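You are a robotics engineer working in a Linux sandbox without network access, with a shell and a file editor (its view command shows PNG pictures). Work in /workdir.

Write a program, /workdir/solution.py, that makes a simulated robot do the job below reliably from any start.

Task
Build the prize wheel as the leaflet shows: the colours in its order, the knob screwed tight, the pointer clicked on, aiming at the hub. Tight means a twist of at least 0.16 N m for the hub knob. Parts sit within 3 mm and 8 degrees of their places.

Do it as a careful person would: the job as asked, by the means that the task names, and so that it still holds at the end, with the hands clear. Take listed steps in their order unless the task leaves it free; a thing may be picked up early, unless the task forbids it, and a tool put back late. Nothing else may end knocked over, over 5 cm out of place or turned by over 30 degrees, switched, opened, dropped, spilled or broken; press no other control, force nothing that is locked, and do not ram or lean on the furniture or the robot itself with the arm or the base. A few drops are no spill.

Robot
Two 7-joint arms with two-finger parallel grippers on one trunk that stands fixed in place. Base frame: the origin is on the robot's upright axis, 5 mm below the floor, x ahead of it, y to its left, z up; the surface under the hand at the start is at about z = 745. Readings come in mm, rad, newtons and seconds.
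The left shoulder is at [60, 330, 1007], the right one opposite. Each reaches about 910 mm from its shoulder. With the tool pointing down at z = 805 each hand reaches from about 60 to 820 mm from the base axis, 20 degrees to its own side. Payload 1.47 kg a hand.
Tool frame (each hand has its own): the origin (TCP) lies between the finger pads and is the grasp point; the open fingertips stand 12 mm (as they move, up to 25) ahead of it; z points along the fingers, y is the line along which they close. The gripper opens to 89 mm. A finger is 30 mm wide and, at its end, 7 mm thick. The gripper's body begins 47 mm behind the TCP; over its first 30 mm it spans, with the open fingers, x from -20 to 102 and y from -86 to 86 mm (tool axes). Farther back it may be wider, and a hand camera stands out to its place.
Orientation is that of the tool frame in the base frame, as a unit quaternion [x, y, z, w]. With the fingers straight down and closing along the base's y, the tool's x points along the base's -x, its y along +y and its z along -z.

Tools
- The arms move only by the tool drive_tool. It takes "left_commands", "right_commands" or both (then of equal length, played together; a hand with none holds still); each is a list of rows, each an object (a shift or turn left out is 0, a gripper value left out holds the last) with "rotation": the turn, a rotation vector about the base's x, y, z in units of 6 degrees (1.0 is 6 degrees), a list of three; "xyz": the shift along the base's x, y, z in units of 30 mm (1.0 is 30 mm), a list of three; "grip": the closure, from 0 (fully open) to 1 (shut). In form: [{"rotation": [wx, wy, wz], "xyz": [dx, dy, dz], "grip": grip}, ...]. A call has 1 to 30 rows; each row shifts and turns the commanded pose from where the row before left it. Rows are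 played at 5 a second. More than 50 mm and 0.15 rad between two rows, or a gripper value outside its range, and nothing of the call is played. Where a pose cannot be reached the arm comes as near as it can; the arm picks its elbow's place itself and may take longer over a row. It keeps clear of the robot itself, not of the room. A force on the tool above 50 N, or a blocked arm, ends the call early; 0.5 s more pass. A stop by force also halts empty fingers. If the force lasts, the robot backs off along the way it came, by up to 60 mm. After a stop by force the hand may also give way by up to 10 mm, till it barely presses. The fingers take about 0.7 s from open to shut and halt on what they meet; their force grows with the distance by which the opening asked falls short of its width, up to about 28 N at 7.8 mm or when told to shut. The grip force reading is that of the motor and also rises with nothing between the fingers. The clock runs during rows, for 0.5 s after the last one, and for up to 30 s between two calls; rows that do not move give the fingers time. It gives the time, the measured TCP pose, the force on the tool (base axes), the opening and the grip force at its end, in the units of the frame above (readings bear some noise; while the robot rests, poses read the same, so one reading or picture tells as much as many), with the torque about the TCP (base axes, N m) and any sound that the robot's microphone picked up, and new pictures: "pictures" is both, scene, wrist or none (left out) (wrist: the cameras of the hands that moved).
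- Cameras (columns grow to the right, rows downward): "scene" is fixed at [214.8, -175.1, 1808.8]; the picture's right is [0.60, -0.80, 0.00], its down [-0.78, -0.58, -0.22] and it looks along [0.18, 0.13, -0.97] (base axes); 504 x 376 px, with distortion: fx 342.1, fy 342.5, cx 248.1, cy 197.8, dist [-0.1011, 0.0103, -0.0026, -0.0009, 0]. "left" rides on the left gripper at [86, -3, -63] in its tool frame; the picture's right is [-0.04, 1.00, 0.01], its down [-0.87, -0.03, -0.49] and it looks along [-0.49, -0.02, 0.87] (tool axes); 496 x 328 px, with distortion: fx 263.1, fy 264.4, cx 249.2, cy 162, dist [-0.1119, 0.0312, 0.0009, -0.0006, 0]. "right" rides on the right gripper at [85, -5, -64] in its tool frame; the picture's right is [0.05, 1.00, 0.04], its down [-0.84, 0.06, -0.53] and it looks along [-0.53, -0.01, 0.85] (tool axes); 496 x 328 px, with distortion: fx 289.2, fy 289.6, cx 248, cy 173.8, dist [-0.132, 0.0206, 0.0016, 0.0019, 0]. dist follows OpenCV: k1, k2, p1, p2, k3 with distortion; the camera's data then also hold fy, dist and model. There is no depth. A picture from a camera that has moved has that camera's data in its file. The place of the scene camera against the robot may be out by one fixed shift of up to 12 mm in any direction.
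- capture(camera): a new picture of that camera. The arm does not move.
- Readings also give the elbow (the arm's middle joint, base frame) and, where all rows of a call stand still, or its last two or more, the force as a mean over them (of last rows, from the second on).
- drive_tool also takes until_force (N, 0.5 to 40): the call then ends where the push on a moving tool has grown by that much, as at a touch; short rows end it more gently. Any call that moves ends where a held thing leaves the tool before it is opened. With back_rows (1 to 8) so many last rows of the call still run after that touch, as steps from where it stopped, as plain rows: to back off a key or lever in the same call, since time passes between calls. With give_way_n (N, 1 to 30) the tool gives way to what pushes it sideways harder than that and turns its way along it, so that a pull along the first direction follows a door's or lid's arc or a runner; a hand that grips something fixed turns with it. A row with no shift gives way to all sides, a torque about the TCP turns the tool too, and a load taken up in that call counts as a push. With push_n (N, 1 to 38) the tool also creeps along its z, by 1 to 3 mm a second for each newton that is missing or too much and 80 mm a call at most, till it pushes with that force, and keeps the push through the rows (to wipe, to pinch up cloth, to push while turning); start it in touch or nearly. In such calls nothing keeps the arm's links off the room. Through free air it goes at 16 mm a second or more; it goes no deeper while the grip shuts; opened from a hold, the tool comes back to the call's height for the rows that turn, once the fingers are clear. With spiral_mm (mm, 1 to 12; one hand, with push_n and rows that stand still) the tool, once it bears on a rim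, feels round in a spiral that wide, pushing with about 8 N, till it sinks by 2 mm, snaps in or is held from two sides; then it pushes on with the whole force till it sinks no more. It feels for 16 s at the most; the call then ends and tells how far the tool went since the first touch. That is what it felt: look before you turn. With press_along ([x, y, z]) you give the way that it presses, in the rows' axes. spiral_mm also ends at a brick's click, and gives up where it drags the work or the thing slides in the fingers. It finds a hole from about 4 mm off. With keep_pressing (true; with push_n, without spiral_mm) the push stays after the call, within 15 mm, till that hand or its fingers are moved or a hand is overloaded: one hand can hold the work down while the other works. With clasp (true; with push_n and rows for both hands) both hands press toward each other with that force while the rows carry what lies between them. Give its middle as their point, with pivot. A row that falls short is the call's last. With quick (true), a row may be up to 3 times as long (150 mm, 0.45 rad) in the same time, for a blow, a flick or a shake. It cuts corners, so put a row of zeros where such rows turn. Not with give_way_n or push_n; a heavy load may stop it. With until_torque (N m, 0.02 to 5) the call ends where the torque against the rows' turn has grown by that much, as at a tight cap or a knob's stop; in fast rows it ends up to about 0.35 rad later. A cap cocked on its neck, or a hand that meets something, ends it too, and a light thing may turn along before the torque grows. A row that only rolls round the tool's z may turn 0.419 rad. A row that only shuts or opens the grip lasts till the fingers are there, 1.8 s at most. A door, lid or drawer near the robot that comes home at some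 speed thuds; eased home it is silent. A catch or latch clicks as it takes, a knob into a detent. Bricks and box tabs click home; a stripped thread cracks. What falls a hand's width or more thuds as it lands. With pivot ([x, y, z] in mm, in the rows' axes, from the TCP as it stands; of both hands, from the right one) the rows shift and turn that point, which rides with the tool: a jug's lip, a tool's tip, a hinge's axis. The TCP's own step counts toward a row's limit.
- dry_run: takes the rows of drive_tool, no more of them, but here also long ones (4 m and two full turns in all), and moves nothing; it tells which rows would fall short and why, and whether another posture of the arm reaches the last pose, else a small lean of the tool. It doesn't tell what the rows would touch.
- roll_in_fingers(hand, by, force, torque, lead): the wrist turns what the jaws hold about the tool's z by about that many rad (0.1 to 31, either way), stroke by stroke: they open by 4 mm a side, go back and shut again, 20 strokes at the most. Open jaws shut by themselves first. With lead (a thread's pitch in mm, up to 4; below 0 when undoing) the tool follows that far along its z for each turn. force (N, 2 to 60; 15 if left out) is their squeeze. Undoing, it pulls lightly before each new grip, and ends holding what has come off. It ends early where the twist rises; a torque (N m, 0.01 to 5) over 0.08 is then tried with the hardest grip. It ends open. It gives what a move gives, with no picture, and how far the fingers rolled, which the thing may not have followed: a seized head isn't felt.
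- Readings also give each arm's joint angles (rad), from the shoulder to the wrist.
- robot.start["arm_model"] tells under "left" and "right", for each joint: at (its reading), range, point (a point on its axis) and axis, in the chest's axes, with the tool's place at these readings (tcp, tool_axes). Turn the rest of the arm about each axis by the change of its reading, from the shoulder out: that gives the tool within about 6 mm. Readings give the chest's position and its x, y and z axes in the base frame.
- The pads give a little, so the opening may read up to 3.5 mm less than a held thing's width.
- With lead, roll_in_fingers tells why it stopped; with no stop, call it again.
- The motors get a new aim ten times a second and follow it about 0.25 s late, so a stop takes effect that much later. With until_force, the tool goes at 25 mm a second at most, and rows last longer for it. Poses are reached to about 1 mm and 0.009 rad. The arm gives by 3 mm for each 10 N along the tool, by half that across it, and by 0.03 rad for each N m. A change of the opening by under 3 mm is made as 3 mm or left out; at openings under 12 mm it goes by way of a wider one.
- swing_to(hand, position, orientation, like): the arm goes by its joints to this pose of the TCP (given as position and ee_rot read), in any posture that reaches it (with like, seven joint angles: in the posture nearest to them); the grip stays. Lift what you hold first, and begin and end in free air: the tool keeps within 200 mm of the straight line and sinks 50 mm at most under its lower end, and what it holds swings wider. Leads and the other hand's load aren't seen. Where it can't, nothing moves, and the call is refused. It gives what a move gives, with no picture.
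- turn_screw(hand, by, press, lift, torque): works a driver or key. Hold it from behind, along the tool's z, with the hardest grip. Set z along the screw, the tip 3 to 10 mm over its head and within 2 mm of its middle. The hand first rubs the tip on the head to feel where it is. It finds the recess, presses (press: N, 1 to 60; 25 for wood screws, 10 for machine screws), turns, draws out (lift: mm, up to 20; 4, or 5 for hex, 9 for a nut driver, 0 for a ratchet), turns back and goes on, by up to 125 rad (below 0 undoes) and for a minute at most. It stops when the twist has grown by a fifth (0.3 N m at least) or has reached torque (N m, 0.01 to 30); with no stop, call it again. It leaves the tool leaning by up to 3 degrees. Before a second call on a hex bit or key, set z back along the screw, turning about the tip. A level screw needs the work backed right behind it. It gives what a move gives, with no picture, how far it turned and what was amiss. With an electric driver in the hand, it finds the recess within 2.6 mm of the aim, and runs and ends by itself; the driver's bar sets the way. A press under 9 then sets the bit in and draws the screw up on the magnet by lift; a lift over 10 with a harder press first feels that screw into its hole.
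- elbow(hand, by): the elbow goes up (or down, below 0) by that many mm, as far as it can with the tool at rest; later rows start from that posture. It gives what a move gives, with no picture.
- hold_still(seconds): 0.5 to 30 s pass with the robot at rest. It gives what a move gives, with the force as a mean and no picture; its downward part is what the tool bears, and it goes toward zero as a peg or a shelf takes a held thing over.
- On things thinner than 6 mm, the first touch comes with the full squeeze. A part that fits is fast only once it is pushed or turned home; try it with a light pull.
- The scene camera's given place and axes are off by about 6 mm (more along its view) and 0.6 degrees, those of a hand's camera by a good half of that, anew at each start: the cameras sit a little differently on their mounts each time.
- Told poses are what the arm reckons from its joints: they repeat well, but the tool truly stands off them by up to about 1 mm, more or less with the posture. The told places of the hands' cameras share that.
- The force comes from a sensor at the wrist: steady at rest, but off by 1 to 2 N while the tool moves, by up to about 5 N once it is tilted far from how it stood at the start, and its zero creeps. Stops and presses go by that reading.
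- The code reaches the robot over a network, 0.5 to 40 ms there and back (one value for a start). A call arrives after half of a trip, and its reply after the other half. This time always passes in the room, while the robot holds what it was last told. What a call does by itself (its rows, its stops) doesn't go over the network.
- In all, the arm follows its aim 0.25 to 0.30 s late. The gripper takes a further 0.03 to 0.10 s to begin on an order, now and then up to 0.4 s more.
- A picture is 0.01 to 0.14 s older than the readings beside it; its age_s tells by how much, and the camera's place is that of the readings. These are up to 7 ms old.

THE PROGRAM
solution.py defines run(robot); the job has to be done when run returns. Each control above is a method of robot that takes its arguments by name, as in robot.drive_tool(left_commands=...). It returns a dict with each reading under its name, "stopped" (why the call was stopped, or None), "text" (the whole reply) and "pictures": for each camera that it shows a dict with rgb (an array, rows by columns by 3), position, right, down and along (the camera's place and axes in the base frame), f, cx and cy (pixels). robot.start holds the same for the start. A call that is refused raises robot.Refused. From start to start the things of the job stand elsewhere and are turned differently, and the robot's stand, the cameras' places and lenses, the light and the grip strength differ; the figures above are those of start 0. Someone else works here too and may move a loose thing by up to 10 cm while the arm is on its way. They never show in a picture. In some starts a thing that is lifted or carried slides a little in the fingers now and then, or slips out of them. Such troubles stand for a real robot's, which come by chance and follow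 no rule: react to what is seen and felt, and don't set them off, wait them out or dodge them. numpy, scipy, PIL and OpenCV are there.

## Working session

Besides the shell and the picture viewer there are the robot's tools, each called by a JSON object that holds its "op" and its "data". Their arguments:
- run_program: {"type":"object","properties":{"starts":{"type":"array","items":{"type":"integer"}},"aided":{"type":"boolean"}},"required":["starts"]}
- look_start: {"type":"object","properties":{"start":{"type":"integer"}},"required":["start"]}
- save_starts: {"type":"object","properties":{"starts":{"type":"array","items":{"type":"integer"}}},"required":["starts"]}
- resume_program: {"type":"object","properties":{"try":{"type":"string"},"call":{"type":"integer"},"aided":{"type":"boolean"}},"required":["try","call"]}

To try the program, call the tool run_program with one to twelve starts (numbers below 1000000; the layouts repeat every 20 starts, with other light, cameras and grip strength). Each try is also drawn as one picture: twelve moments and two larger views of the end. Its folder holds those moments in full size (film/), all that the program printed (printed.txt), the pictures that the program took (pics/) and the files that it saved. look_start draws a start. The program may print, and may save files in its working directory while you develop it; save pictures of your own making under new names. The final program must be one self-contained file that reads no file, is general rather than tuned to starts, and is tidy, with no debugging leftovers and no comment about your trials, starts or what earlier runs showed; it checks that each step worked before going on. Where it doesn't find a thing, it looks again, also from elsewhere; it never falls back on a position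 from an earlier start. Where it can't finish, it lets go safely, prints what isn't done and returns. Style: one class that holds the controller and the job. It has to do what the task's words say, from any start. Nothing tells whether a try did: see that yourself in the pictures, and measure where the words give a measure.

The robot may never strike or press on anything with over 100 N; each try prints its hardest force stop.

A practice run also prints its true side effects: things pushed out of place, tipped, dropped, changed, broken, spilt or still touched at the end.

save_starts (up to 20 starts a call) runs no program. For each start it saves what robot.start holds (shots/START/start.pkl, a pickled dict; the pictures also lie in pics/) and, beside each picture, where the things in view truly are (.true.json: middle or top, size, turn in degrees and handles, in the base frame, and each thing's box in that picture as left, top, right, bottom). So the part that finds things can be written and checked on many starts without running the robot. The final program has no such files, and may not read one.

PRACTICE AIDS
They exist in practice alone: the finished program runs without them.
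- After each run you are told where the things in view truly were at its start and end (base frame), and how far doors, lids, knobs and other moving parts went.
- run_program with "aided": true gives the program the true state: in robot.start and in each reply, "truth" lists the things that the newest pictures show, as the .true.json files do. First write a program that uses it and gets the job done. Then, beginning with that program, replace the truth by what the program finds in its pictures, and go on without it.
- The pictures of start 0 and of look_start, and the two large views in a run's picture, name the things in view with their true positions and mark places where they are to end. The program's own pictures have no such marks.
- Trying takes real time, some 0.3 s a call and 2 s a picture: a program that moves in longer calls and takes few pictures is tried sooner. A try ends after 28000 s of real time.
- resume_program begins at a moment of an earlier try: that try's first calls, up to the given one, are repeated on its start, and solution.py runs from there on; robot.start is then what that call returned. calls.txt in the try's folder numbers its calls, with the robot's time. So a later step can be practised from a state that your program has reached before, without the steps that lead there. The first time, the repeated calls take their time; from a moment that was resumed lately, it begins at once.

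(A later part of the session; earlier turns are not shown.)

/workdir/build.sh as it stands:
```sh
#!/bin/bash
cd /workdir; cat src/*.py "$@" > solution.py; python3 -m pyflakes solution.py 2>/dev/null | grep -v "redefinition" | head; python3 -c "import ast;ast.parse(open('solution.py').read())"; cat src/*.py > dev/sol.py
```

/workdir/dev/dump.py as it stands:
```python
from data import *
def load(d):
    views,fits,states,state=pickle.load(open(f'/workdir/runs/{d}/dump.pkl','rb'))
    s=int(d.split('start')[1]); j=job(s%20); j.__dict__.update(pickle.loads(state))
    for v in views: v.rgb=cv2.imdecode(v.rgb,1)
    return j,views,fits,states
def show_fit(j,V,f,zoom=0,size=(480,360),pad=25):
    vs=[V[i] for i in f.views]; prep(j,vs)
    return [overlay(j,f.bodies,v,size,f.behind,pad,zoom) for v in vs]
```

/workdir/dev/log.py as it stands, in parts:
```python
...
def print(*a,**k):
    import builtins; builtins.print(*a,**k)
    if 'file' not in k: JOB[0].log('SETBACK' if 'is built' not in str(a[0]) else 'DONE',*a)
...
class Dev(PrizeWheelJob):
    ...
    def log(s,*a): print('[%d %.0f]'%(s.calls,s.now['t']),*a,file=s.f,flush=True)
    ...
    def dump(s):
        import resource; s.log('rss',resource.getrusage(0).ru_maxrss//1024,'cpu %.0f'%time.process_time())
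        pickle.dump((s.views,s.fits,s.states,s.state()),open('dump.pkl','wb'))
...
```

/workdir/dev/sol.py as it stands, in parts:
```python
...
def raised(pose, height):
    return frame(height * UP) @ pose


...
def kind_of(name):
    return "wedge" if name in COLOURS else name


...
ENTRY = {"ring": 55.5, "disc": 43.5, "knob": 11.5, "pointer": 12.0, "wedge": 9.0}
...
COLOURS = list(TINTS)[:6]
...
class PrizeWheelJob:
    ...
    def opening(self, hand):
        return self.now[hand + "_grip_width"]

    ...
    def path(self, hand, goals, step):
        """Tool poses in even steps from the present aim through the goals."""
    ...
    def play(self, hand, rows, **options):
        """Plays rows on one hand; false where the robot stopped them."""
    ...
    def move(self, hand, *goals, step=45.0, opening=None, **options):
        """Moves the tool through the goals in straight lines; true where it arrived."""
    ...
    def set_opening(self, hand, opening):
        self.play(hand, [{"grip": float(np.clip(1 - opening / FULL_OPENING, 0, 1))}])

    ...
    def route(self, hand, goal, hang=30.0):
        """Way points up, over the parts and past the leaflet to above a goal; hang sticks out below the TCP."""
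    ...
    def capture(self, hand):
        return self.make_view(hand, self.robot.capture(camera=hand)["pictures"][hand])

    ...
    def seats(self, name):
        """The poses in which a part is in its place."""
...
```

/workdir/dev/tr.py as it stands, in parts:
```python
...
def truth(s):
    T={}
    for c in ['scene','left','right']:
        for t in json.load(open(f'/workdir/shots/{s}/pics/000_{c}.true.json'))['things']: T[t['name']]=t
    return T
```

```bash
cd /workdir && for s in 78 79; do grep -n -A32 "== install knob" runs/026_start$s/log.txt | cut -c1-170; done; ./py - <<'EOF'
from dump import *
for s in (78,79):
    j,V,F,S=load('026_start%d'%s)
    last=None
    for v in V:
        t=v.truth.get('hub knob')
        if t and t['centre']!=last: print(s,v.id,v.call,t['centre']); last=t['centre']
        if v.call>160: break
EOF
```

```text
42:[123 203] == install knob
43-[125 205]     drive_tool left {'until_force': 8} [644.5, 319.7, 870.1] F [-0.4, -0.1, -0.2] M 0.0 w 88.8 []
44-[128 210]     drive_tool left {'until_force': 8} [643.2, 286.3, 829.8] F [-0.5, 0.2, 0.0] M 0.01 w 88.8 []
45-[129 212] loose knob f12 0.91 tilt 0 [-1.   0.2 -0.1  0.   0. ]
46-[129 212] take knob lean 0 yaw 326 w 29.2
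47-[131 217]     drive_tool left {'until_force': 8} [646.7, 311.6, 790.5] F [-0.5, -0.1, 0.1] M 0.0 w 42.8 []
48-[133 222]     drive_tool left {'until_force': 4} [646.7, 311.2, 769.5] F [-0.3, 0.0, 0.1] M -0.01 w 42.8 []
49-[134 226] SETBACK the fingers shut to 0.0 mm, which is not the knob
50-[136 226]     drive_tool right {'until_force': 15} [389.3, -440.3, 1090.6] F [0.3, 0.0, -0.3] M -0.01 w 88.8 []
51-[138 231]     drive_tool left {'until_force': 15} [647.0, 311.1, 839.6] F [-0.1, 0.2, 0.2] M -0.01 w 12.0 []
52-[138 235] FIND WHEEL left
53-[141 238] seat knob f13 d [-0.7  0.4  0.  -0.  -0.  -0.4] | stand 0.76 n78 [-1.8  1.6 -0.2 -0.6  0. ] | disc 0.91 n459 [-1.4  0.6 -0.8 -0.1  0.2]
54-[141 238] seat knob f14 d [-0.7  0.5  0.  -0.  -0.  -0.2] | stand 0.74 n78 [-2.   1.3 -0.2 -0.4  0. ] | disc 0.91 n459 [-1.4  0.6 -0.9 -0.1  0.2]
55-[143 241]     drive_tool left {'until_force': 8} [641.8, 303.2, 862.5] F [-0.4, 0.2, 0.2] M 0.0 w 88.4 []
56-[146 247]     drive_tool left {'until_force': 8} [670.4, 316.4, 800.5] F [-0.4, 0.1, -0.1] M -0.01 w 88.4 []
57-[147 251] loose knob f15 0.84 tilt 0 [-1.5  0.   0.8  0.   0. ]
58-[147 251] take knob lean 24 yaw 262 w 29.2
59-[149 259]     drive_tool left {'until_force': 8} [722.8, 318.3, 792.9] F [-0.3, -0.1, 0.0] M 0.02 w 43.2 []
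60-[152 265]     drive_tool left {'until_force': 4} [722.5, 319.2, 771.7] F [-0.2, 0.2, 0.3] M 0.01 w 43.2 []
61-[154 269]     drive_tool left {'until_force': 8} [722.9, 319.2, 783.5] F [-0.4, 0.1, -0.2] M 0.01 w 28.8 []
62-[154 270] SET DOWN left [494.6 231.9 749.2]
63-[156 273]     drive_tool left {'until_force': 8} [494.7, 239.7, 794.3] F [-0.2, 0.2, 0.0] M 0.0 w 28.8 []
64-[157 277]     drive_tool left {'until_force': 4} [494.7, 239.8, 782.0] F [-0.4, 0.3, 0.0] M 0.02 w 28.8 ['stopped in row 9 (left hand): FORCE th']
65-[163 286]     drive_tool left {'until_force': 8} [468.8, 237.9, 833.1] F [-0.2, 0.3, 0.0] M -0.01 w 88.4 []
66-[164 288] loose knob f16 0.92 tilt 0 [-1.2  0.4 -0.2 -0.   0. ]
67-[164 288] take knob lean 0 yaw 177 w 29.2
68-[166 292]     drive_tool left {'until_force': 8} [494.7, 231.1, 800.6] F [-0.2, 0.0, 0.0] M -0.01 w 43.2 []
69-[173 301]     drive_tool left {'until_force': 4} [494.9, 230.8, 779.4] F [-0.1, 0.2, 0.3] M 0.0 w 43.2 []
70-[175 305]     drive_tool left {'until_force': 8} [494.4, 230.8, 791.1] F [-0.3, 0.2, 0.0] M -0.01 w 28.8 []
71-[177 310] held knob f17 d [-0.7  0.3 -0.1  0.  -0.1 -0.1] | knob 0.81 n23 [-0.3 -0.5 -0.3  0.   0.3] | stand 0.77 n126 [-0.7  0.9 -0.3 -0.4  0. ] | disc 0.93 n376 [-0.
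72-[182 314] held knob f18 d [ 0.2 -0.1  0.  -0.  -0.  -0.1] | knob 0.85 n23 [-0.1 -0.1  0.2  0.  -0.8] | stand 0.75 n101 [-0.6  1.1 -0.3 -0.7  0. ] | disc 0.90 n332 [-1.
73-[190 321]     drive_tool left {'until_force': 5} [474.9, 97.6, 848.5] F [0.1, 0.0, 0.3] M -0.01 w 28.8 ['stopped in row 6 (left hand): FORCE th']
74-[190 323] lowered knob 8.6
42:[119 195] == install knob
43-[121 197]     drive_tool left {'until_force': 8} [753.4, 206.9, 856.3] F [0.1, -0.2, -0.2] M -0.01 w 88.8 []
44-[124 202]     drive_tool left {'until_force': 8} [766.7, 239.8, 818.0] F [0.2, -0.2, -0.3] M -0.01 w 88.8 []
45-[125 205] loose knob f12 0.93 tilt 0 [-1.2  0.5  1.6 -0.   0. ]
46-[125 205] take knob lean 16 yaw 303 w 30.8
47-[128 218]     drive_tool left {'until_force': 8} [758.4, 233.8, 785.1] F [0.1, -0.3, -0.4] M -0.02 w 44.4 []
48-[132 224]     drive_tool left {'until_force': 4} [759.2, 233.5, 764.2] F [0.0, -0.2, -0.4] M -0.01 w 44.4 []
49-[133 228] SETBACK the fingers shut to 0.0 mm, which is not the knob
50-[135 228]     drive_tool right {'until_force': 15} [389.7, -440.2, 1081.7] F [0.3, 0.3, 0.0] M 0.0 w 88.8 []
51-[137 233]     drive_tool left {'until_force': 15} [758.8, 234.1, 833.7] F [0.0, -0.3, -0.4] M -0.02 w 11.8 []
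52-[137 236] FIND WHEEL left
53-[140 240] seat knob f13 d [ 0.1  0.5  0.  -0.  -0.  -0.6] | stand 0.76 n67 [-1.4  2.6  0.3 -1.2  0. ] | disc 0.90 n452 [-1.   1.6  0.3 -0.3  0.2]
54-[140 240] seat knob f14 d [-0.3  0.5  0.  -0.  -0.  -0.2] | stand 0.75 n67 [-1.5  2.4  0.3 -1.1  0. ] | disc 0.91 n454 [-1.   1.7  0.5 -0.3  0.2]
55-[142 242]     drive_tool left {'until_force': 8} [740.7, 235.1, 849.6] F [0.0, -0.2, -0.2] M -0.01 w 88.8 []
56-[145 246]     drive_tool left {'until_force': 8} [804.5, 229.6, 801.5] F [-0.1, -0.3, -0.2] M 0.0 w 88.8 []
57-[146 250] loose knob f15 0.91 tilt 0 [-0.7  1.1  1.3 -0.   0. ]
58-[146 250] take knob lean 24 yaw 311 w 30.8
59-[148 256]     drive_tool left {'until_force': 8} [831.1, 245.3, 785.3] F [0.0, -0.2, -0.4] M -0.01 w 45.1 []
60-[153 264]     drive_tool left {'until_force': 4} [830.6, 245.0, 763.3] F [0.2, -0.2, -0.3] M -0.03 w 45.1 []
61-[155 267]     drive_tool left {'until_force': 8} [830.5, 245.5, 775.3] F [0.0, -0.2, -0.8] M -0.02 w 29.6 []
62-[155 268] SET DOWN left [585.3 177.9 741.6]
63-[157 271]     drive_tool left {'until_force': 8} [585.2, 185.6, 785.9] F [0.2, -0.5, -0.7] M -0.02 w 29.6 []
64-[158 275]     drive_tool left {'until_force': 4} [585.2, 186.1, 772.9] F [0.3, -0.2, -0.1] M -0.03 w 29.6 ['stopped in row 10 (left hand): FORCE t']
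65-[162 282]     drive_tool left {'until_force': 8} [567.2, 190.6, 858.7] F [0.1, -0.2, 0.0] M -0.01 w 88.8 []
66-[165 286]     drive_tool left {'until_force': 8} [573.9, 187.1, 819.1] F [-0.2, -0.2, -0.2] M -0.02 w 88.8 []
67-[166 289] loose knob f16 0.92 tilt 0 [-0.7  1.1  0.4 -0.   0. ]
68-[166 289] take knob lean 0 yaw 182 w 30.8
69-[168 294]     drive_tool left {'until_force': 8} [586.0, 178.2, 793.3] F [0.0, -0.2, -0.4] M -0.01 w 44.8 []
70-[173 301]     drive_tool left {'until_force': 4} [584.9, 178.3, 771.8] F [0.0, -0.4, -0.4] M -0.02 w 44.8 []
71-[175 305]     drive_tool left {'until_force': 8} [585.7, 178.8, 783.2] F [0.1, -0.2, -0.6] M -0.01 w 30.7 []
72-[177 309] held knob f17 d [ 0.2 -0.1 -0.1 -0.  -0.1 -0.1] | knob 0.83 n23 [-0.5  0.2  0.5 -0.  -0.8] | stand 0.76 n119 [-0.7  1.4  0.4 -0.6  0. ] | disc 0.91 n338 [-0.
73-[179 311] held knob f18 d [ 0.2 -0.  -0.1 -0.  -0.1 -0.1] | knob 0.76 n23 [-0.8  0.4  0.7 -0.  -0.8] | stand 0.75 n97 [-0.3  1.4  0.3 -0.7  0. ] | disc 0.90 n313 [-0.2
74-[182 313]     drive_tool left {'until_force': 5} [560.3, 43.8, 847.4] F [-0.3, -0.4, 0.1] M -0.02 w 30.0 ['stopped in row 5 (left hand): FORCE th']
78 0 1 [648.0, 311.0, 751.0]
78 39 141 [723.0, 311.0, 751.0]
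78 42 161 [496.0, 231.0, 761.0]
79 0 1 [763.0, 229.0, 743.0]
79 39 140 [837.0, 238.0, 743.0]
79 42 163 [586.0, 177.0, 753.0]
```

```bash
cd /workdir && cp -r src tmp/src_v26 && cat > dev/dropw.py <<'EOF'

class Drop(Dev):
    """lets each wedge fall once on its way, to exercise the recovery"""
    dropped=None
    def line_up(s,h,n,i):
        if s.dropped is None: s.dropped=set(); s.rng=np.random.default_rng(int(abs(s.poses['stand'][0,3])*1000))
        if n in COLOURS and n not in s.dropped:
            s.dropped.add(n); held=s.held[h]
            goal=raised(s.seats(n)[i],max(ENTRY[kind_of(n)]+24,50))@inv(held.pose)
            P=[p for p in s.path(h,s.route(h,goal,40),20)]
            k=max(3,int(len(P)*s.rng.uniform(0.2,0.9))); s.move(h,*P[2:k:2],P[k-1])
            w=s.opening(h); d=(P[min(k+2,len(P)-1)]-P[k-1])[:3,3]/30/3
            s.play(h,[{'grip':float(1-(w+6)/89),'xyz':d.tolist()},{'xyz':d.tolist()},{'xyz':d.tolist()}]); s.set_opening(h,0); s.log('SET DOWN DROP',n,k,len(P),s.now[h+'_position'])
            raise RuntimeError('dropped')
        return super().line_up(h,n,i)
def run(robot):
    j=Drop(robot)
    try: j.run()
    finally: j.dump()
EOF
./build.sh dev/log.py dev/dropw.py
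```

```text
(no output)
```

{"op": "run_program", "data": {"starts": [80,81,82,83,84,86], "aided": true}}

```text
start 80: the program ran to its end; ended at 930 s after 515 calls; force stops 1, the hardest at 50 N; side effects: none; picture: runs/027_start80/film.png
truly, at the start (base frame, mm): wheel stand middle [524.0, -51.0, 790.0], turned 8.0 degrees; bearing ring middle [755.0, 196.0, 751.0], turned 96.0 degrees; wheel disc middle [465.0, 259.0, 770.0], turned 53.0 degrees; purple prize wedge middle [568.0, -240.0, 768.0], turned -136.0 degrees; red prize wedge middle [695.0, -216.0, 768.0], turned -133.0 degrees; blue prize wedge middle [707.0, -397.0, 768.0], turned -30.0 degrees; orange prize wedge middle [436.0, -226.0, 768.0], turned 87.0 degrees; green prize wedge middle [532.0, -431.0, 762.0], turned 42.0 degrees; yellow prize wedge middle [424.0, -371.0, 768.0], turned -24.0 degrees; hub knob middle [620.0, 223.0, 765.0], turned 59.0 degrees; wheel pointer middle [699.0, 92.0, 763.0], turned 21.0 degrees; wheel parts board middle [577.0, -47.0, 750.0], turned -92.0 degrees
truly, at the end (base frame, mm): wheel stand middle [524.0, -52.0, 790.0], turned 8.0 degrees; wheel disc middle [528.0, -77.0, 799.0], turned 69.0 degrees; purple prize wedge middle [520.0, -27.0, 801.0], turned 10.0 degrees; red prize wedge middle [567.0, -45.0, 801.0], turned -51.0 degrees; blue prize wedge middle [575.0, -96.0, 801.0], turned -111.0 degrees; orange prize wedge middle [537.0, -127.0, 801.0], turned -171.0 degrees; green prize wedge middle [489.0, -110.0, 801.0], turned 129.0 degrees; yellow prize wedge middle [481.0, -60.0, 801.0], turned 70.0 degrees; hub knob middle [528.0, -77.0, 826.0], turned -35.0 degrees; wheel pointer middle [514.0, 19.0,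 808.0], turned 8.0 degrees
dropped
dropped
dropped
dropped
dropped
dropped
the wheel is built: purple, red, blue, orange, green, yellow

start 81: the program ran to its end; ended at 1106 s after 653 calls; force stops 0; side effects: none; picture: runs/027_start81/film.png
truly, at the start (base frame, mm): wheel stand middle [487.0, -13.0, 790.0], turned 20.0 degrees; bearing ring middle [553.0, 372.0, 748.0], turned 15.0 degrees; wheel disc middle [382.0, 268.0, 768.0], turned -59.0 degrees; yellow prize wedge middle [401.0, -316.0, 766.0], turned -70.0 degrees; red prize wedge middle [614.0, -163.0, 766.0], turned 126.0 degrees; purple prize wedge middle [423.0, -192.0, 766.0], turned 85.0 degrees; orange prize wedge middle [705.0, -333.0, 760.0], turned 132.0 degrees; green prize wedge middle [562.0, -377.0, 763.0], turned -109.0 degrees; blue prize wedge middle [500.0, -182.0, 766.0], turned -158.0 degrees; hub knob middle [543.0, 291.0, 763.0], turned -2.0 degrees; wheel pointer middle [654.0, 154.0, 754.0], turned -86.0 degrees; wheel parts board middle [517.0, -17.0, 747.0], turned -88.0 degrees; wheel leaflet middle [845.0, -4.0, 875.0], turned -82.0 degrees
truly, at the end (base frame, mm): wheel stand middle [487.0, -13.0, 790.0], turned 20.0 degrees; wheel disc middle [496.0, -39.0, 799.0], turned -40.0 degrees; yellow prize wedge middle [478.0, 11.0, 801.0], turned 20.0 degrees; red prize wedge middle [531.0, 2.0, 801.0], turned -40.0 degrees; purple prize wedge middle [549.0, -49.0, 801.0], turned -100.0 degrees; orange prize wedge middle [514.0, -90.0, 801.0], turned -161.0 degrees; green prize wedge middle [461.0, -80.0, 801.0], turned 140.0 degrees; blue prize wedge middle [467.0, -159.0, 776.0], turned -26.0 degrees; hub knob middle [496.0, -39.0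, 828.0], turned -89.0 degrees; wheel pointer middle [654.0, 154.0, 754.0], turned -86.0 degrees
dropped
dropped
dropped
dropped
dropped
dropped
the blue was not found
the blue was not found
the blue was not found
the blue was not found
the blue was not found
the blue could not be fitted; not fitted: blue, pointer

start 82: the program ran to its end; ended at 2645 s after 1409 calls; force stops 0; side effects: none; picture: runs/027_start82/film.png
truly, at the start (base frame, mm): wheel stand middle [524.0, -6.0, 797.0], turned -84.0 degrees; bearing ring middle [756.0, 190.0, 754.0], turned -177.0 degrees; wheel disc middle [495.0, 277.0, 774.0], turned 135.0 degrees; purple prize wedge middle [326.0, -160.0, 772.0], turned -62.0 degrees; red prize wedge middle [650.0, -392.0, 762.0], turned 81.0 degrees; blue prize wedge middle [506.0, -314.0, 772.0], turned -170.0 degrees; orange prize wedge middle [519.0, -156.0, 772.0], turned -61.0 degrees; green prize wedge middle [400.0, -339.0, 772.0], turned 113.0 degrees; yellow prize wedge middle [297.0, -302.0, 772.0], turned -94.0 degrees; hub knob middle [633.0, 260.0, 769.0], turned 100.0 degrees; wheel pointer middle [709.0, 205.0, 754.0], turned 23.0 degrees; wheel parts board middle [489.0, -19.0, 752.0], turned -99.0 degrees; wheel leaflet middle [765.0, -93.0, 876.0], turned -97.0 degrees
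truly, at the end (base frame, mm): wheel stand middle [524.0, -6.0, 797.0], turned -84.0 degrees; wheel disc middle [495.0, -8.0, 807.0], turned 94.0 degrees; purple prize wedge middle [552.0, -4.0, 809.0], turned -86.0 degrees; red prize wedge middle [527.0, -55.0, 809.0], turned -146.0 degrees; blue prize wedge middle [452.0, -116.0, 795.0], turned 160.0 degrees; orange prize wedge middle [519.0, -156.0, 772.0], turned -61.0 degrees; green prize wedge middle [400.0, -339.0, 772.0], turned 113.0 degrees; yellow prize wedge middle [297.0, -302.0, 772.0], turned -94.0 degrees; hub knob middle [495.0, -9.0, 837.0], turned -32.0 degrees; wheel pointer middle [709.0, 205.0, 754.0], turned 23.0 degrees
dropped
dropped
the red was not found
the red was not found
the red was not found
the red was not found
dropped
the blue was not found
the blue was not found
the blue was not found
the blue was not found
the blue was not found
the blue could not be fitted; not fitted: orange, yellow, green, blue, pointer

start 83: the program ran to its end; ended at 1316 s after 737 calls; force stops 0; side effects: none; picture: runs/027_start83/film.png
truly, at the start (base frame, mm): wheel stand middle [402.0, 121.0, 794.0], turned 4.0 degrees; bearing ring middle [563.0, 429.0, 764.0], turned -46.0 degrees; wheel disc middle [394.0, 348.0, 773.0], turned -63.0 degrees; blue prize wedge middle [265.0, -40.0, 769.0], turned 72.0 degrees; purple prize wedge middle [550.0, -99.0, 771.0], turned 73.0 degrees; yellow prize wedge middle [298.0, -275.0, 761.0], turned -7.0 degrees; orange prize wedge middle [603.0, -173.0, 765.0], turned -178.0 degrees; green prize wedge middle [419.0, -262.0, 766.0], turned -44.0 degrees; red prize wedge middle [411.0, -70.0, 771.0], turned -41.0 degrees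; hub knob middle [526.0, 317.0, 769.0], turned 99.0 degrees; wheel pointer middle [547.0, 230.0, 767.0], turned 86.0 degrees; wheel parts board middle [427.0, 106.0, 753.0], turned -91.0 degrees; wheel leaflet middle [744.0, 176.0, 873.0], turned -94.0 degrees
truly, at the end (base frame, mm): wheel stand middle [402.0, 121.0, 794.0], turned 4.0 degrees; wheel disc middle [404.0, 95.0, 802.0], turned -55.0 degrees; blue prize wedge middle [400.0, 146.0, 805.0], turned 5.0 degrees; purple prize wedge middle [446.0, 124.0, 805.0], turned -55.0 degrees; yellow prize wedge middle [450.0, 74.0, 805.0], turned -115.0 degrees; orange prize wedge middle [410.0, 44.0, 805.0], turned -175.0 degrees; green prize wedge middle [363.0, 67.0, 805.0], turned 125.0 degrees; red prize wedge middle [381.0, 45.0, 820.0], turned 125.0 degrees; hub knob middle [404.0, 95.0, 830.0], turned 115.0 degrees; wheel pointer middle [547.0, 230.0, 767.0], turned 86.0 degrees; wheel parts board middle [427.0, 106.0, 753.0], turned -91.0 degrees
dropped
dropped
dropped
dropped
dropped
the right hand was held up (stopped in row 4 (right hand): the held thing left the tool; the commanded pose is now the measured one)
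the right hand was held up (stopped in row 4 (right hand): the held thing left the tool; the commanded pose is now the measured one)
dropped
the red was not found
the red was not found
the red was not found
the red was not found
the red was not found
the red could not be fitted; not fitted: red, pointer

start 84: the program ran to its end; ended at 1025 s after 556 calls; force stops 0; side effects: none; picture: runs/027_start84/film.png
truly, at the start (base frame, mm): wheel stand middle [549.0, 132.0, 790.0], turned -102.0 degrees; bearing ring middle [583.0, 296.0, 761.0], turned -128.0 degrees; wheel disc middle [385.0, 405.0, 770.0], turned -68.0 degrees; blue prize wedge middle [650.0, -173.0, 768.0], turned -61.0 degrees; purple prize wedge middle [749.0, -137.0, 758.0], turned 100.0 degrees; yellow prize wedge middle [417.0, -245.0, 768.0], turned -15.0 degrees; orange prize wedge middle [615.0, -74.0, 768.0], turned -167.0 degrees; green prize wedge middle [532.0, -192.0, 768.0], turned 142.0 degrees; red prize wedge middle [448.0, -68.0, 768.0], turned 4.0 degrees; hub knob middle [607.0, 368.0, 766.0], turned 102.0 degrees; wheel pointer middle [641.0, 220.0, 764.0], turned 144.0 degrees; wheel parts board middle [508.0, 113.0, 750.0], turned -82.0 degrees
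truly, at the end (base frame, mm): wheel stand middle [549.0, 132.0, 790.0], turned -102.0 degrees; wheel disc middle [525.0, 137.0, 799.0], turned -43.0 degrees; blue prize wedge middle [572.0, 126.0, 801.0], turned -103.0 degrees; purple prize wedge middle [539.0, 90.0, 801.0], turned -163.0 degrees; yellow prize wedge middle [491.0, 102.0, 801.0], turned 137.0 degrees; orange prize wedge middle [476.0, 149.0, 801.0], turned 77.0 degrees; green prize wedge middle [510.0, 185.0, 801.0], turned 17.0 degrees; red prize wedge middle [558.0, 174.0, 801.0], turned -43.0 degrees; hub knob middle [524.0, 137.0, 825.0], turned 120.0 degrees; wheel pointer middle [618.0, 117.0, 807.0], turned -102.0 degrees; wheel parts board middle [508.0, 113.0, 750.0], turned -82.0 degrees
dropped
dropped
dropped
dropped
dropped
dropped
the wheel is built: blue, purple, yellow, orange, green, red

start 86: the program ran to its end; ended at 1018 s after 535 calls; force stops 0; side effects: none; picture: runs/027_start86/film.png
truly, at the start (base frame, mm): wheel stand middle [572.0, -38.0, 793.0], turned -58.0 degrees; bearing ring middle [575.0, 108.0, 762.0], turned 62.0 degrees; wheel disc middle [437.0, 243.0, 772.0], turned -61.0 degrees; blue prize wedge middle [419.0, -240.0, 765.0], turned -95.0 degrees; red prize wedge middle [672.0, -192.0, 770.0], turned -164.0 degrees; purple prize wedge middle [589.0, -321.0, 770.0], turned 43.0 degrees; orange prize wedge middle [811.0, -292.0, 760.0], turned 139.0 degrees; green prize wedge middle [717.0, -328.0, 770.0], turned 121.0 degrees; yellow prize wedge middle [533.0, -227.0, 770.0], turned -126.0 degrees; hub knob middle [666.0, 286.0, 758.0], turned -86.0 degrees; wheel pointer middle [593.0, 193.0, 765.0], turned 27.0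 degrees; wheel parts board middle [550.0, -35.0, 752.0], turned -77.0 degrees
truly, at the end (base frame, mm): wheel stand middle [570.0, -37.0, 793.0], turned -59.0 degrees; wheel disc middle [547.0, -50.0, 802.0], turned -61.0 degrees; blue prize wedge middle [496.0, -197.0, 770.0], turned 32.0 degrees; red prize wedge middle [672.0, -192.0, 770.0], turned -164.0 degrees; purple prize wedge middle [589.0, -321.0, 770.0], turned 43.0 degrees; orange prize wedge middle [811.0, -292.0, 760.0], turned 139.0 degrees; green prize wedge middle [717.0, -328.0, 770.0], turned 121.0 degrees; yellow prize wedge middle [533.0, -227.0, 770.0], turned -126.0 degrees; hub knob middle [547.0, -51.0, 829.0], turned -129.0 degrees; wheel pointer middle [593.0, 193.0, 765.0], turned 27.0 degrees; green staff t-shirt middle [672.0, 591.0, 787.0], its own corners (two of the hem, then the upper outer ends) [[760.0, 500.0, 749.0], [553.0, 579.0, 748.0], [562.0, 564.0, 766.0], [724.0, 605.0, 748.0]], the middle of its top edge [589.0, 629.0, 758.0], 14% lying open
dropped
the blue was not found
the fingers shut to 0.0 mm, which is not the blue
the fingers shut to 0.0 mm, which is not the blue
the fingers shut to 0.0 mm, which is not the blue
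the blue was not found
the blue could not be fitted; not fitted: red, orange, yellow, green, blue, purple, pointer
```

```bash
cd /workdir && grep -h -E "DROP" runs/027_start*/log.txt | cut -c1-100; grep -n -B12 -A3 "above 50\|50 N" runs/027_start80/log.txt | cut -c1-220 | head -40; cat dev/dump.py | head -50; ./py - <<'EOF'
from dump import *
for s,n in ((81,'blue'),(82,'red'),(82,'blue'),(83,'red'),(86,'blue')):
    j,V,F,S=load('027_start%d'%s)
    last=None
    for v in V:
        t=v.truth.get(n+' prize wedge')
        if t and t['centre']!=last: print(s,n,v.id,v.call,t['centre'],t['tilt'],t['yaw'],t['foot_top_z']); last=t['centre']
EOF
```

```text
[161 393] SET DOWN DROP purple 17 24 [533.0, -63.0, 890.4]
[223 490] SET DOWN DROP red 11 18 [625.7, -98.0, 889.6]
[280 574] SET DOWN DROP blue 15 22 [624.6, -171.1, 889.9]
[333 649] SET DOWN DROP orange 11 19 [491.9, -177.4, 889.8]
[383 727] SET DOWN DROP green 4 22 [513.8, -401.2, 889.7]
[432 808] SET DOWN DROP yellow 11 22 [447.2, -202.0, 890.1]
[151 364] SET DOWN DROP yellow 12 24 [445.7, -137.6, 891.3]
[199 438] SET DOWN DROP red 24 30 [550.7, -5.5, 891.2]
[261 527] SET DOWN DROP purple 8 27 [442.1, -157.1, 891.6]
[314 608] SET DOWN DROP orange 9 21 [624.7, -253.9, 891.7]
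[361 684] SET DOWN DROP green 18 37 [518.3, -248.1, 891.5]
[411 761] SET DOWN DROP blue 18 35 [463.7, -110.9, 891.3]
[163 411] SET DOWN DROP purple 16 20 [557.8, -12.1, 901.3]
[243 539] SET DOWN DROP red 19 24 [550.9, -111.8, 901.2]
[656 1283] SET DOWN DROP blue 16 20 [464.5, -98.8, 901.1]
[159 414] SET DOWN DROP blue 11 19 [338.5, 90.6, 893.6]
[205 483] SET DOWN DROP purple 7 34 [521.2, -60.0, 893.4]
[258 567] SET DOWN DROP yellow 13 24 [394.0, -76.3, 893.8]
[313 654] SET DOWN DROP orange 15 21 [449.5, -19.1, 893.7]
[370 742] SET DOWN DROP green 13 28 [394.0, -112.7, 893.2]
[484 927] SET DOWN DROP red 15 19 [346.5, 113.2, 893.4]
[153 387] SET DOWN DROP blue 12 21 [622.6, 7.4, 888.3]
[263 568] SET DOWN DROP purple 16 20 [558.0, 55.6, 887.7]
[313 642] SET DOWN DROP yellow 6 25 [431.3, -176.9, 888.3]
[366 722] SET DOWN DROP orange 6 21 [586.0, -44.5, 888.4]
[414 802] SET DOWN DROP green 8 27 [515.9, -110.0, 888.0]
[461 878] SET DOWN DROP red 4 20 [457.6, -33.3, 888.1]
[178 432] SET DOWN DROP blue 12 21 [540.7, -106.2, 893.3]
12-[52 86] calib left True f1 0.84 size 0.981 [ 0.3 -0.7  1.3  0.5  0. ] [ 2.  -0.7  6.7]
13-[58 96] == install ring
14-[62 108]     drive_tool left {'until_force': 8} [737.6, 212.7, 844.3] F [0.0, 0.2, -0.1] M 0.0 w 88.8 []
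15-[63 110] loose ring f2 0.82 tilt 0 [ 0.4 -0.3  1.6  0.   0. ]
16-[63 110] take ring lean 24 yaw 182 w 32.1
17-[65 115]     drive_tool left {'until_force': 8} [746.4, 194.6, 794.0] F [-0.4, 0.3, 0.7] M -0.02 w 46.0 []
18-[70 123]     drive_tool left {'until_force': 4} [746.8, 196.2, 774.3] F [-0.4, 0.1, 0.7] M 0.0 w 46.0 []
19-[72 126]     drive_tool left {'until_force': 8} [746.9, 195.6, 786.4] F [-0.3, 0.3, -0.3] M -0.01 w 32.4 []
20-[74 130] held ring f3 d [ 0.7 -0.1 -0.3 -0.  -0.4 -1.9] | ring 0.70 n80 [0.6 0.3 2.2 0.  1. ] | stand 0.85 n337 [ 0.2 -0.7  1.2  0.4  0. ]
21-[76 131] held ring f4 d [ 0.3  0.1 -0.1  0.  -0.5  0.6] | ring 0.75 n80 [ 0.3 -0.3  2.9  0.  -0.3] | stand 0.83 n359 [ 0.1 -0.7  1.   0.5  0. ]
22-[84 138]     drive_tool left {'until_force': 5} [518.9, -76.6, 801.6] F [-0.5, 0.8, 1.0] M 0.01 w 32.4 ['stopped in row 26 (left hand): FORCE t']
23-[84 144] lowered ring 2.7
24:[85 144]     drive_tool left {} [518.6, -76.4, 801.3] F [-0.4, 0.2, 0.4] M -0.01 w 44.5 ['stopped in row 1 (left hand): the force on the tool passed its limit at 50 N (the readings are from after the stop); the comman
25-[90 151] seat ring f5 d [-0.2 -0.1  0.3  2.4  0.8 -0. ] | ring 0.86 n103 [ 0.8 -0.6  0.3  0.   2.5] | stand 0.82 n867 [0.4 0.2 1.1 0.5 0. ]
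26-[90 151] seat ring f6 d [-0.5  0.   0.2  2.2  0.9  0.2] | ring 0.85 n106 [ 0.8 -0.6  0.4  0.   2.4] | stand 0.82 n867 [0.4 0.2 1.1 0.5 0. ]
27-[90 151] == install disc
from data import *
def load(d):
    views,fits,states,state=pickle.load(open(f'/workdir/runs/{d}/dump.pkl','rb'))
    s=int(d.split('start')[1]); j=job(s%20); j.__dict__.update(pickle.loads(state))
    for v in views: v.rgb=cv2.imdecode(v.rgb,1)
    return j,views,fits,states
def show_fit(j,V,f,zoom=0,size=(480,360),pad=25):
    vs=[V[i] for i in f.views]; prep(j,vs)
    return [overlay(j,f.bodies,v,size,f.behind,pad,zoom) for v in vs]
81 blue 0 1 [500.0, -182.0, 766.0] 0 -158.0 [752.0, 779.0]
81 blue 95 418 [467.0, -159.0, 776.0] 90 -26.0 [723.0, 830.0]
82 red 0 1 [650.0, -392.0, 762.0] 0 81.0 [748.0, 777.0]
82 red 65 250 [583.0, -149.0, 782.0] 30 122.0 [741.0, 823.0]
82 red 196 614 [526.0, -56.0, 859.0] 0 -145.0 [844.0, 873.0]
82 red 197 622 [527.0, -54.0, 826.0] 1 -146.0 [810.0, 841.0]
82 red 198 633 [527.0, -55.0, 809.0] 0 -146.0 [795.0, 824.0]
82 blue 0 1 [506.0, -314.0, 772.0] 0 -170.0 [757.0, 786.0]
82 blue 202 666 [452.0, -116.0, 795.0] 64 158.0 [754.0, 836.0]
82 blue 376 1150 [452.0, -117.0, 795.0] 62 159.0 [755.0, 836.0]
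82 blue 431 1306 [452.0, -116.0, 795.0] 62 159.0 [754.0, 836.0]
83 red 0 1 [411.0, -70.0, 771.0] 0 -41.0 [758.0, 784.0]
83 red 87 416 [412.0, -68.0, 771.0] 0 -40.0 [758.0, 784.0]
83 red 106 491 [381.0, 45.0, 820.0] 20 125.0 [791.0, 850.0]
86 blue 0 1 [419.0, -240.0, 765.0] 9 -95.0 [745.0, 785.0]
86 blue 45 185 [496.0, -197.0, 770.0] 147 32.0 [731.0, 809.0]
```

```bash
cd /workdir && sed -n 83,88p runs/027_start80/calls.txt | cut -c1-600; grep -h "passed its limit" runs/02*/log.txt | cut -c1-250; grep -l "passed its limit" runs/*/log.txt
```

```text
83 138.1 s drive_tool
84 143.8 s drive_tool
85 145.1 s drive_tool
86 146.2 s drive_tool
87 148.2 s drive_tool
88 148.2 s capture
[100 176]     drive_tool left {'until_force': 5} [449.3, -149.9, 806.1] F [0.1, -0.4, -0.5] M 0.01 w 34.1 ['stops so far: 1, the hardest at 50 N', 'stopped in row 18 (left hand): the force on the tool passed its limit at 50 N (the readings are from a
[85 144]     drive_tool left {} [518.6, -76.4, 801.3] F [-0.4, 0.2, 0.4] M -0.01 w 44.5 ['stopped in row 1 (left hand): the force on the tool passed its limit at 50 N (the readings are from after the stop); the commanded pose is now the mea']
runs/014_start2/log.txt
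runs/017_start17/log.txt
runs/025_start68/log.txt
runs/027_start80/log.txt
```

```bash
cd /workdir && for f in runs/014_start2 runs/017_start17 runs/025_start68; do echo "## $f"; grep -B7 -A2 -m1 "passed its limit" $f/log.txt | cut -c1-210; done; ls runs/027_start80 runs/027_start80/film | head -30
```

```text
## runs/014_start2
[382 694] loose pointer f51 0.68 tilt 90 [-18.2  -5.9  -5.   -3.9   0.7]
[382 694] take pointer lean 32 yaw 21 w 19.0
[387 704]     drive_tool left {'until_force': 4} [473.7, 167.4, 785.6] F [1.6, 0.8, 1.3] M -0.02 w 32.8 ['stopped in row 7 (left hand): FORCE th']
[390 708]     drive_tool left {'until_force': 8} [473.8, 167.6, 797.8] F [1.7, 1.2, 0.8] M -0.04 w 19.2 []
[392 716]     drive_tool left {} [432.8, -13.5, 941.5] F [2.1, 2.4, 2.7] M 0.16 w 19.2 ['the left wrist leant on something, up to 22 N', 'stops so far: 1', 'stopped in row 4 (left hand): the arm was blocked; th
[392 718] SETBACK RuntimeError: the left hand did not arrive (stopped in row 4 (left hand): the arm was blocked; the commanded pose is now the measured one)
[392 718] SET DOWN left [489.3 184.8 758. ]
[393 718]     drive_tool left {} [459.4, 183.1, 818.4] F [2.8, 1.8, 6.6] M -0.49 w 19.2 ['stops so far: 2, the hardest at 109 N', 'stopped in row 30 (left hand): the force on the tool passed its limit at 109 N 
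[394 724]     drive_tool left {} [389.8, 438.0, 1025.7] F [1.0, -0.1, 0.5] M 0.0 w 19.2 ['stops so far: 2, the hardest at 109 N']
## runs/017_start17
[264 442] seat knob f20 d [ 0.4 -1.2  0.1  0.  -0.   0.3] | stand 0.80 n126 [-0.1  0.8  1.1  0.7  0. ] | disc 0.93 n460 [ 0.7  0.7  0.3 -0.3  0.2]
[264 442] seat knob f21 d [ 0.2 -1.1  0.1  0.  -0.   0.6] | stand 0.80 n126 [0.1 0.5 1.1 1.  0. ] | disc 0.93 n460 [ 0.7  0.7  0.4 -0.3  0.2]
[268 450] scan left 0
[288 477] scan left 1
[306 504] scan left 2
[318 525] loose knob f22 0.60 tilt 5 [128.2  27.5 -50.2  -0.  -85.5]
[318 525] take knob lean 0 yaw 115 w 28.4
[320 528]     drive_tool left {} [475.3, 33.2, 800.2] F [-1.0, -1.3, 2.1] M -0.01 w 48.0 ['stops so far: 1, the hardest at 61 N', 'stopped in row 3 (left hand): the force on the tool passed its limit at 61 N (t
[320 529] SETBACK RuntimeError: the left hand did not arrive (stopped in row 3 (left hand): the force on the tool passed its limit at 61 N (the readings are from after the stop); the commanded pose is now the m
[321 529]     drive_tool right {} [389.8, -440.1, 1018.6] F [-0.3, 0.5, 0.0] M 0.0 w 88.8 ['stops so far: 1, the hardest at 61 N']
## runs/025_start68
[87 156] loose ring f5 0.87 tilt 0 [ 0.2  0.5 -0.3 -0.   0. ]
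[87 156] take ring lean 24 yaw 164 w 35.0
[89 159]     drive_tool left {'until_force': 8} [819.4, 82.9, 797.9] F [0.0, -0.3, -0.4] M 0.02 w 48.8 []
[91 166]     drive_tool left {'until_force': 4} [819.8, 83.5, 776.0] F [0.0, -0.3, 0.1] M 0.01 w 48.4 []
[93 168]     drive_tool left {'until_force': 8} [819.5, 82.7, 787.4] F [-0.2, -0.2, -1.5] M 0.02 w 34.1 []
[95 173] held ring f6 d [ 0.7  0.  -0.3  0.   0.1  0.3] | ring 0.75 n77 [ 0.1 -0.4 -0.2 -0.   0.4] | stand 0.94 n218 [0.2 0.2 0.2 0.4 0. ]
[98 175] held ring f7 d [ 0.1  0.2 -0.3  0.   0.2  1. ] | ring 0.76 n77 [-0.2  0.   0.2  0.   0.3] | stand 0.93 n236 [ 0.  -0.   0.   0.4  0. ]
[100 176]     drive_tool left {'until_force': 5} [449.3, -149.9, 806.1] F [0.1, -0.4, -0.5] M 0.01 w 34.1 ['stops so far: 1, the hardest at 50 N', 'stopped in row 18 (left hand): the force on the tool passed it
[100 181] lowered ring 1.4
[101 181]     drive_tool left {} [449.1, -149.7, 805.4] F [-0.1, -0.2, -0.5] M 0.02 w 46.4 ['stops so far: 1, the hardest at 50 N']
runs/027_start80:
calls.txt
dump.pkl
film
film.png
log.txt
pics
printed.txt
solution.py

runs/027_start80/film:
00_0s.png
01_26s.png
02_67s.png
03_93s.png
04_130s.png
05_163s.png
06_215s.png
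07_376s.png
08_468s.png
09_579s.png
10_756s.png
11_930s.png
```

```bash
cd /workdir && cat > solution.py <<'EOF'
def run(robot):
    s=robot.start
    print(s['left_position'],s['left_force'],s['left_joint angles'],s['left_elbow'])
    r=robot.hold_still(seconds=1); print(r['left_position'],r['left_force'],r['left_torque'])
    robot.capture(camera='scene'); r=robot.capture(camera='left')
    print([t for t in r['truth'] if t['name'] in('bearing ring','wheel stand')])
    r=robot.drive_tool(left_commands=[{'grip':1-44.4/89}],pictures='both'); print(r['left_position'],r['left_force'],r['left_torque'],r['stopped'])
    print([t for t in r['truth'] if t['name'] in('bearing ring',)])
EOF
```

```text
(no output)
```

{"op": "resume_program", "data": {"try": "027_start80", "call": 84, "aided": true}}

```text
start 80: the program ran to its end; ended at 145 s after 4 calls; force stops 2, the hardest at 50 N; side effects: prize bearing is still touched; picture: runs/028_start80/film.png
truly, at the start (base frame, mm): wheel stand middle [524.0, -51.0, 790.0], turned 8.0 degrees; bearing ring middle [755.0, 196.0, 751.0], turned 96.0 degrees; wheel disc middle [465.0, 259.0, 770.0], turned 53.0 degrees; purple prize wedge middle [568.0, -240.0, 768.0], turned -136.0 degrees; red prize wedge middle [695.0, -216.0, 768.0], turned -133.0 degrees; blue prize wedge middle [707.0, -397.0, 768.0], turned -30.0 degrees; orange prize wedge middle [436.0, -226.0, 768.0], turned 87.0 degrees; green prize wedge middle [532.0, -431.0, 762.0], turned 42.0 degrees; yellow prize wedge middle [424.0, -371.0, 768.0], turned -24.0 degrees; hub knob middle [620.0, 223.0, 765.0], turned 59.0 degrees; wheel pointer middle [699.0, 92.0, 763.0], turned 21.0 degrees; wheel parts board middle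 [577.0, -47.0, 750.0], turned -92.0 degrees
truly, at the end (base frame, mm): wheel stand middle [524.0, -52.0, 790.0], turned 8.0 degrees; bearing ring middle [528.0, -77.0, 778.0], turned 88.0 degrees; wheel disc middle [465.0, 259.0, 770.0], turned 53.0 degrees; purple prize wedge middle [568.0, -240.0, 768.0], turned -136.0 degrees; red prize wedge middle [695.0, -216.0, 768.0], turned -133.0 degrees; blue prize wedge middle [707.0, -397.0, 768.0], turned -30.0 degrees; orange prize wedge middle [436.0, -226.0, 768.0], turned 87.0 degrees; green prize wedge middle [532.0, -431.0, 762.0], turned 42.0 degrees; yellow prize wedge middle [424.0, -371.0, 768.0], turned -24.0 degrees; hub knob middle [620.0, 223.0, 765.0], turned 59.0 degrees; wheel pointer middle [699.0, 92.0, 763.0], turned 21.0 degrees; wheel parts board middle [577.0, -47.0, 750.0], turned -92.0 degrees; ring burr middle [483.0, -20.0, 445.0], turned -92.0 degrees; wheel leaflet middle [894.0, -40.0, 875.0], turned -87.0 degrees; grinder parts board middle [552.0, -197.0, 430.0], turned -92.0 degrees
[518.6, -76.5, 801.6] [-0.5, 0.8, 1.0] [1.485, 0.696, -0.735, 1.965, 0.403, 0.328, 0.447] [113.9, 116.0, 1207.0]
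[518.2, -76.5, 801.3] [-3.1, 2.1, 5.7] [-0.16, -0.01, -0.08]
[{'name': 'wheel stand', 'centre': [524.0, -52.0, 790.0], 'size': [138.0, 190.0, 71.0], 'yaw': 8.0, 'tilt': 0, 'foot_top_z': [755.0, 826.0]}, {'name': 'bearing ring', 'centre': [528.0, -78.0, 778.0], 'size': [33.0, 31.0, 11.0], 'yaw': 87.0, 'tilt': 0, 'foot_top_z': [772.0, 784.0]}]
[518.4, -76.5, 801.2] [-0.6, 0.3, 0.4] [-0.03, -0.06, -0.01] stopped in row 1 (left hand): the force on the tool passed its limit at 50 N (the readings are from after the stop); the commanded pose is now the measured one
[{'name': 'bearing ring', 'centre': [528.0, -77.0, 778.0], 'size': [33.0, 31.0, 11.0], 'yaw': 88.0, 'tilt': 0, 'foot_top_z': [772.0, 783.0]}]
```

```bash
cd /workdir && cat > solution.py <<'EOF'
def run(robot):
    P=lambda r:print(r['t'],r['left_position'],r['left_force'],r['left_torque'],r['left_grip_width'],r['stopped'])
    P(robot.drive_tool(left_commands=[{'xyz':[0,0,2/30]}]))
    P(robot.drive_tool(left_commands=[{'grip':1-44.4/89}]))
EOF
python - <<'EOF'
from PIL import Image
import glob
fs=sorted(glob.glob('/workdir/runs/028_start80/pics/*.png')); print(fs)
ims=[Image.open(f).convert('RGB') for f in fs[-4:]]
W=Image.new('RGB',(1500,1100))
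for i,im in enumerate(ims):
    if im.size[0]==504: im=im.crop((200,60,380,200))
    W.paste(im.resize((740,540),Image.LANCZOS),(750*(i%2),550*(i//2)))
W.save('/workdir/tmp/a.png')
EOF
```

```text
['/workdir/runs/028_start80/pics/106_scene.png', '/workdir/runs/028_start80/pics/107_left.png', '/workdir/runs/028_start80/pics/108_left.png', '/workdir/runs/028_start80/pics/108_scene.png']
```

{"op": "resume_program", "data": {"try": "027_start80", "call": 84, "aided": false}}

```text
start 80: the program ran to its end; ended at 146 s after 2 calls; force stops 1, the hardest at 50 N; side effects: the hand isn't clear of prize bearing; picture: runs/029_start80/film.png
truly, at the start (base frame, mm): wheel stand middle [524.0, -51.0, 790.0], turned 8.0 degrees; bearing ring middle [755.0, 196.0, 751.0], turned 96.0 degrees; wheel disc middle [465.0, 259.0, 770.0], turned 53.0 degrees; purple prize wedge middle [568.0, -240.0, 768.0], turned -136.0 degrees; red prize wedge middle [695.0, -216.0, 768.0], turned -133.0 degrees; blue prize wedge middle [707.0, -397.0, 768.0], turned -30.0 degrees; orange prize wedge middle [436.0, -226.0, 768.0], turned 87.0 degrees; green prize wedge middle [532.0, -431.0, 762.0], turned 42.0 degrees; yellow prize wedge middle [424.0, -371.0, 768.0], turned -24.0 degrees; hub knob middle [620.0, 223.0, 765.0], turned 59.0 degrees; wheel pointer middle [699.0, 92.0, 763.0], turned 21.0 degrees; wheel parts board middle [577.0, -47.0, 750.0], turned -92.0 degrees
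truly, at the end (base frame, mm): wheel stand middle [524.0, -52.0, 790.0], turned 8.0 degrees; bearing ring middle [528.0, -78.0, 778.0], turned 88.0 degrees; wheel disc middle [465.0, 259.0, 770.0], turned 53.0 degrees; purple prize wedge middle [568.0, -240.0, 768.0], turned -136.0 degrees; red prize wedge middle [695.0, -216.0, 768.0], turned -133.0 degrees; blue prize wedge middle [707.0, -397.0, 768.0], turned -30.0 degrees; orange prize wedge middle [436.0, -226.0, 768.0], turned 87.0 degrees; green prize wedge middle [532.0, -431.0, 762.0], turned 42.0 degrees; yellow prize wedge middle [424.0, -371.0, 768.0], turned -24.0 degrees; hub knob middle [620.0, 223.0, 765.0], turned 59.0 degrees; wheel pointer middle [699.0, 92.0, 763.0], turned 21.0 degrees; wheel parts board middle [577.0, -47.0, 750.0], turned -92.0 degrees; ring burr middle [483.0, -20.0, 445.0], turned -92.0 degrees; wheel leaflet middle [894.0, -40.0, 875.0], turned -87.0 degrees; grinder parts board middle [552.0, -197.0, 430.0], turned -92.0 degrees
144.6 [518.3, -76.6, 801.3] [-0.5, 0.3, 0.6] [-0.03, -0.04, -0.01] 32.4 stopped in row 1 (left hand): the force on the tool passed its limit at 50 N (the readings are from after the stop); the commanded pose is now the measured one
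145.5 [518.3, -76.6, 801.3] [-0.6, 0.2, 0.5] [-0.02, -0.07, 0.0] 44.5 None
```

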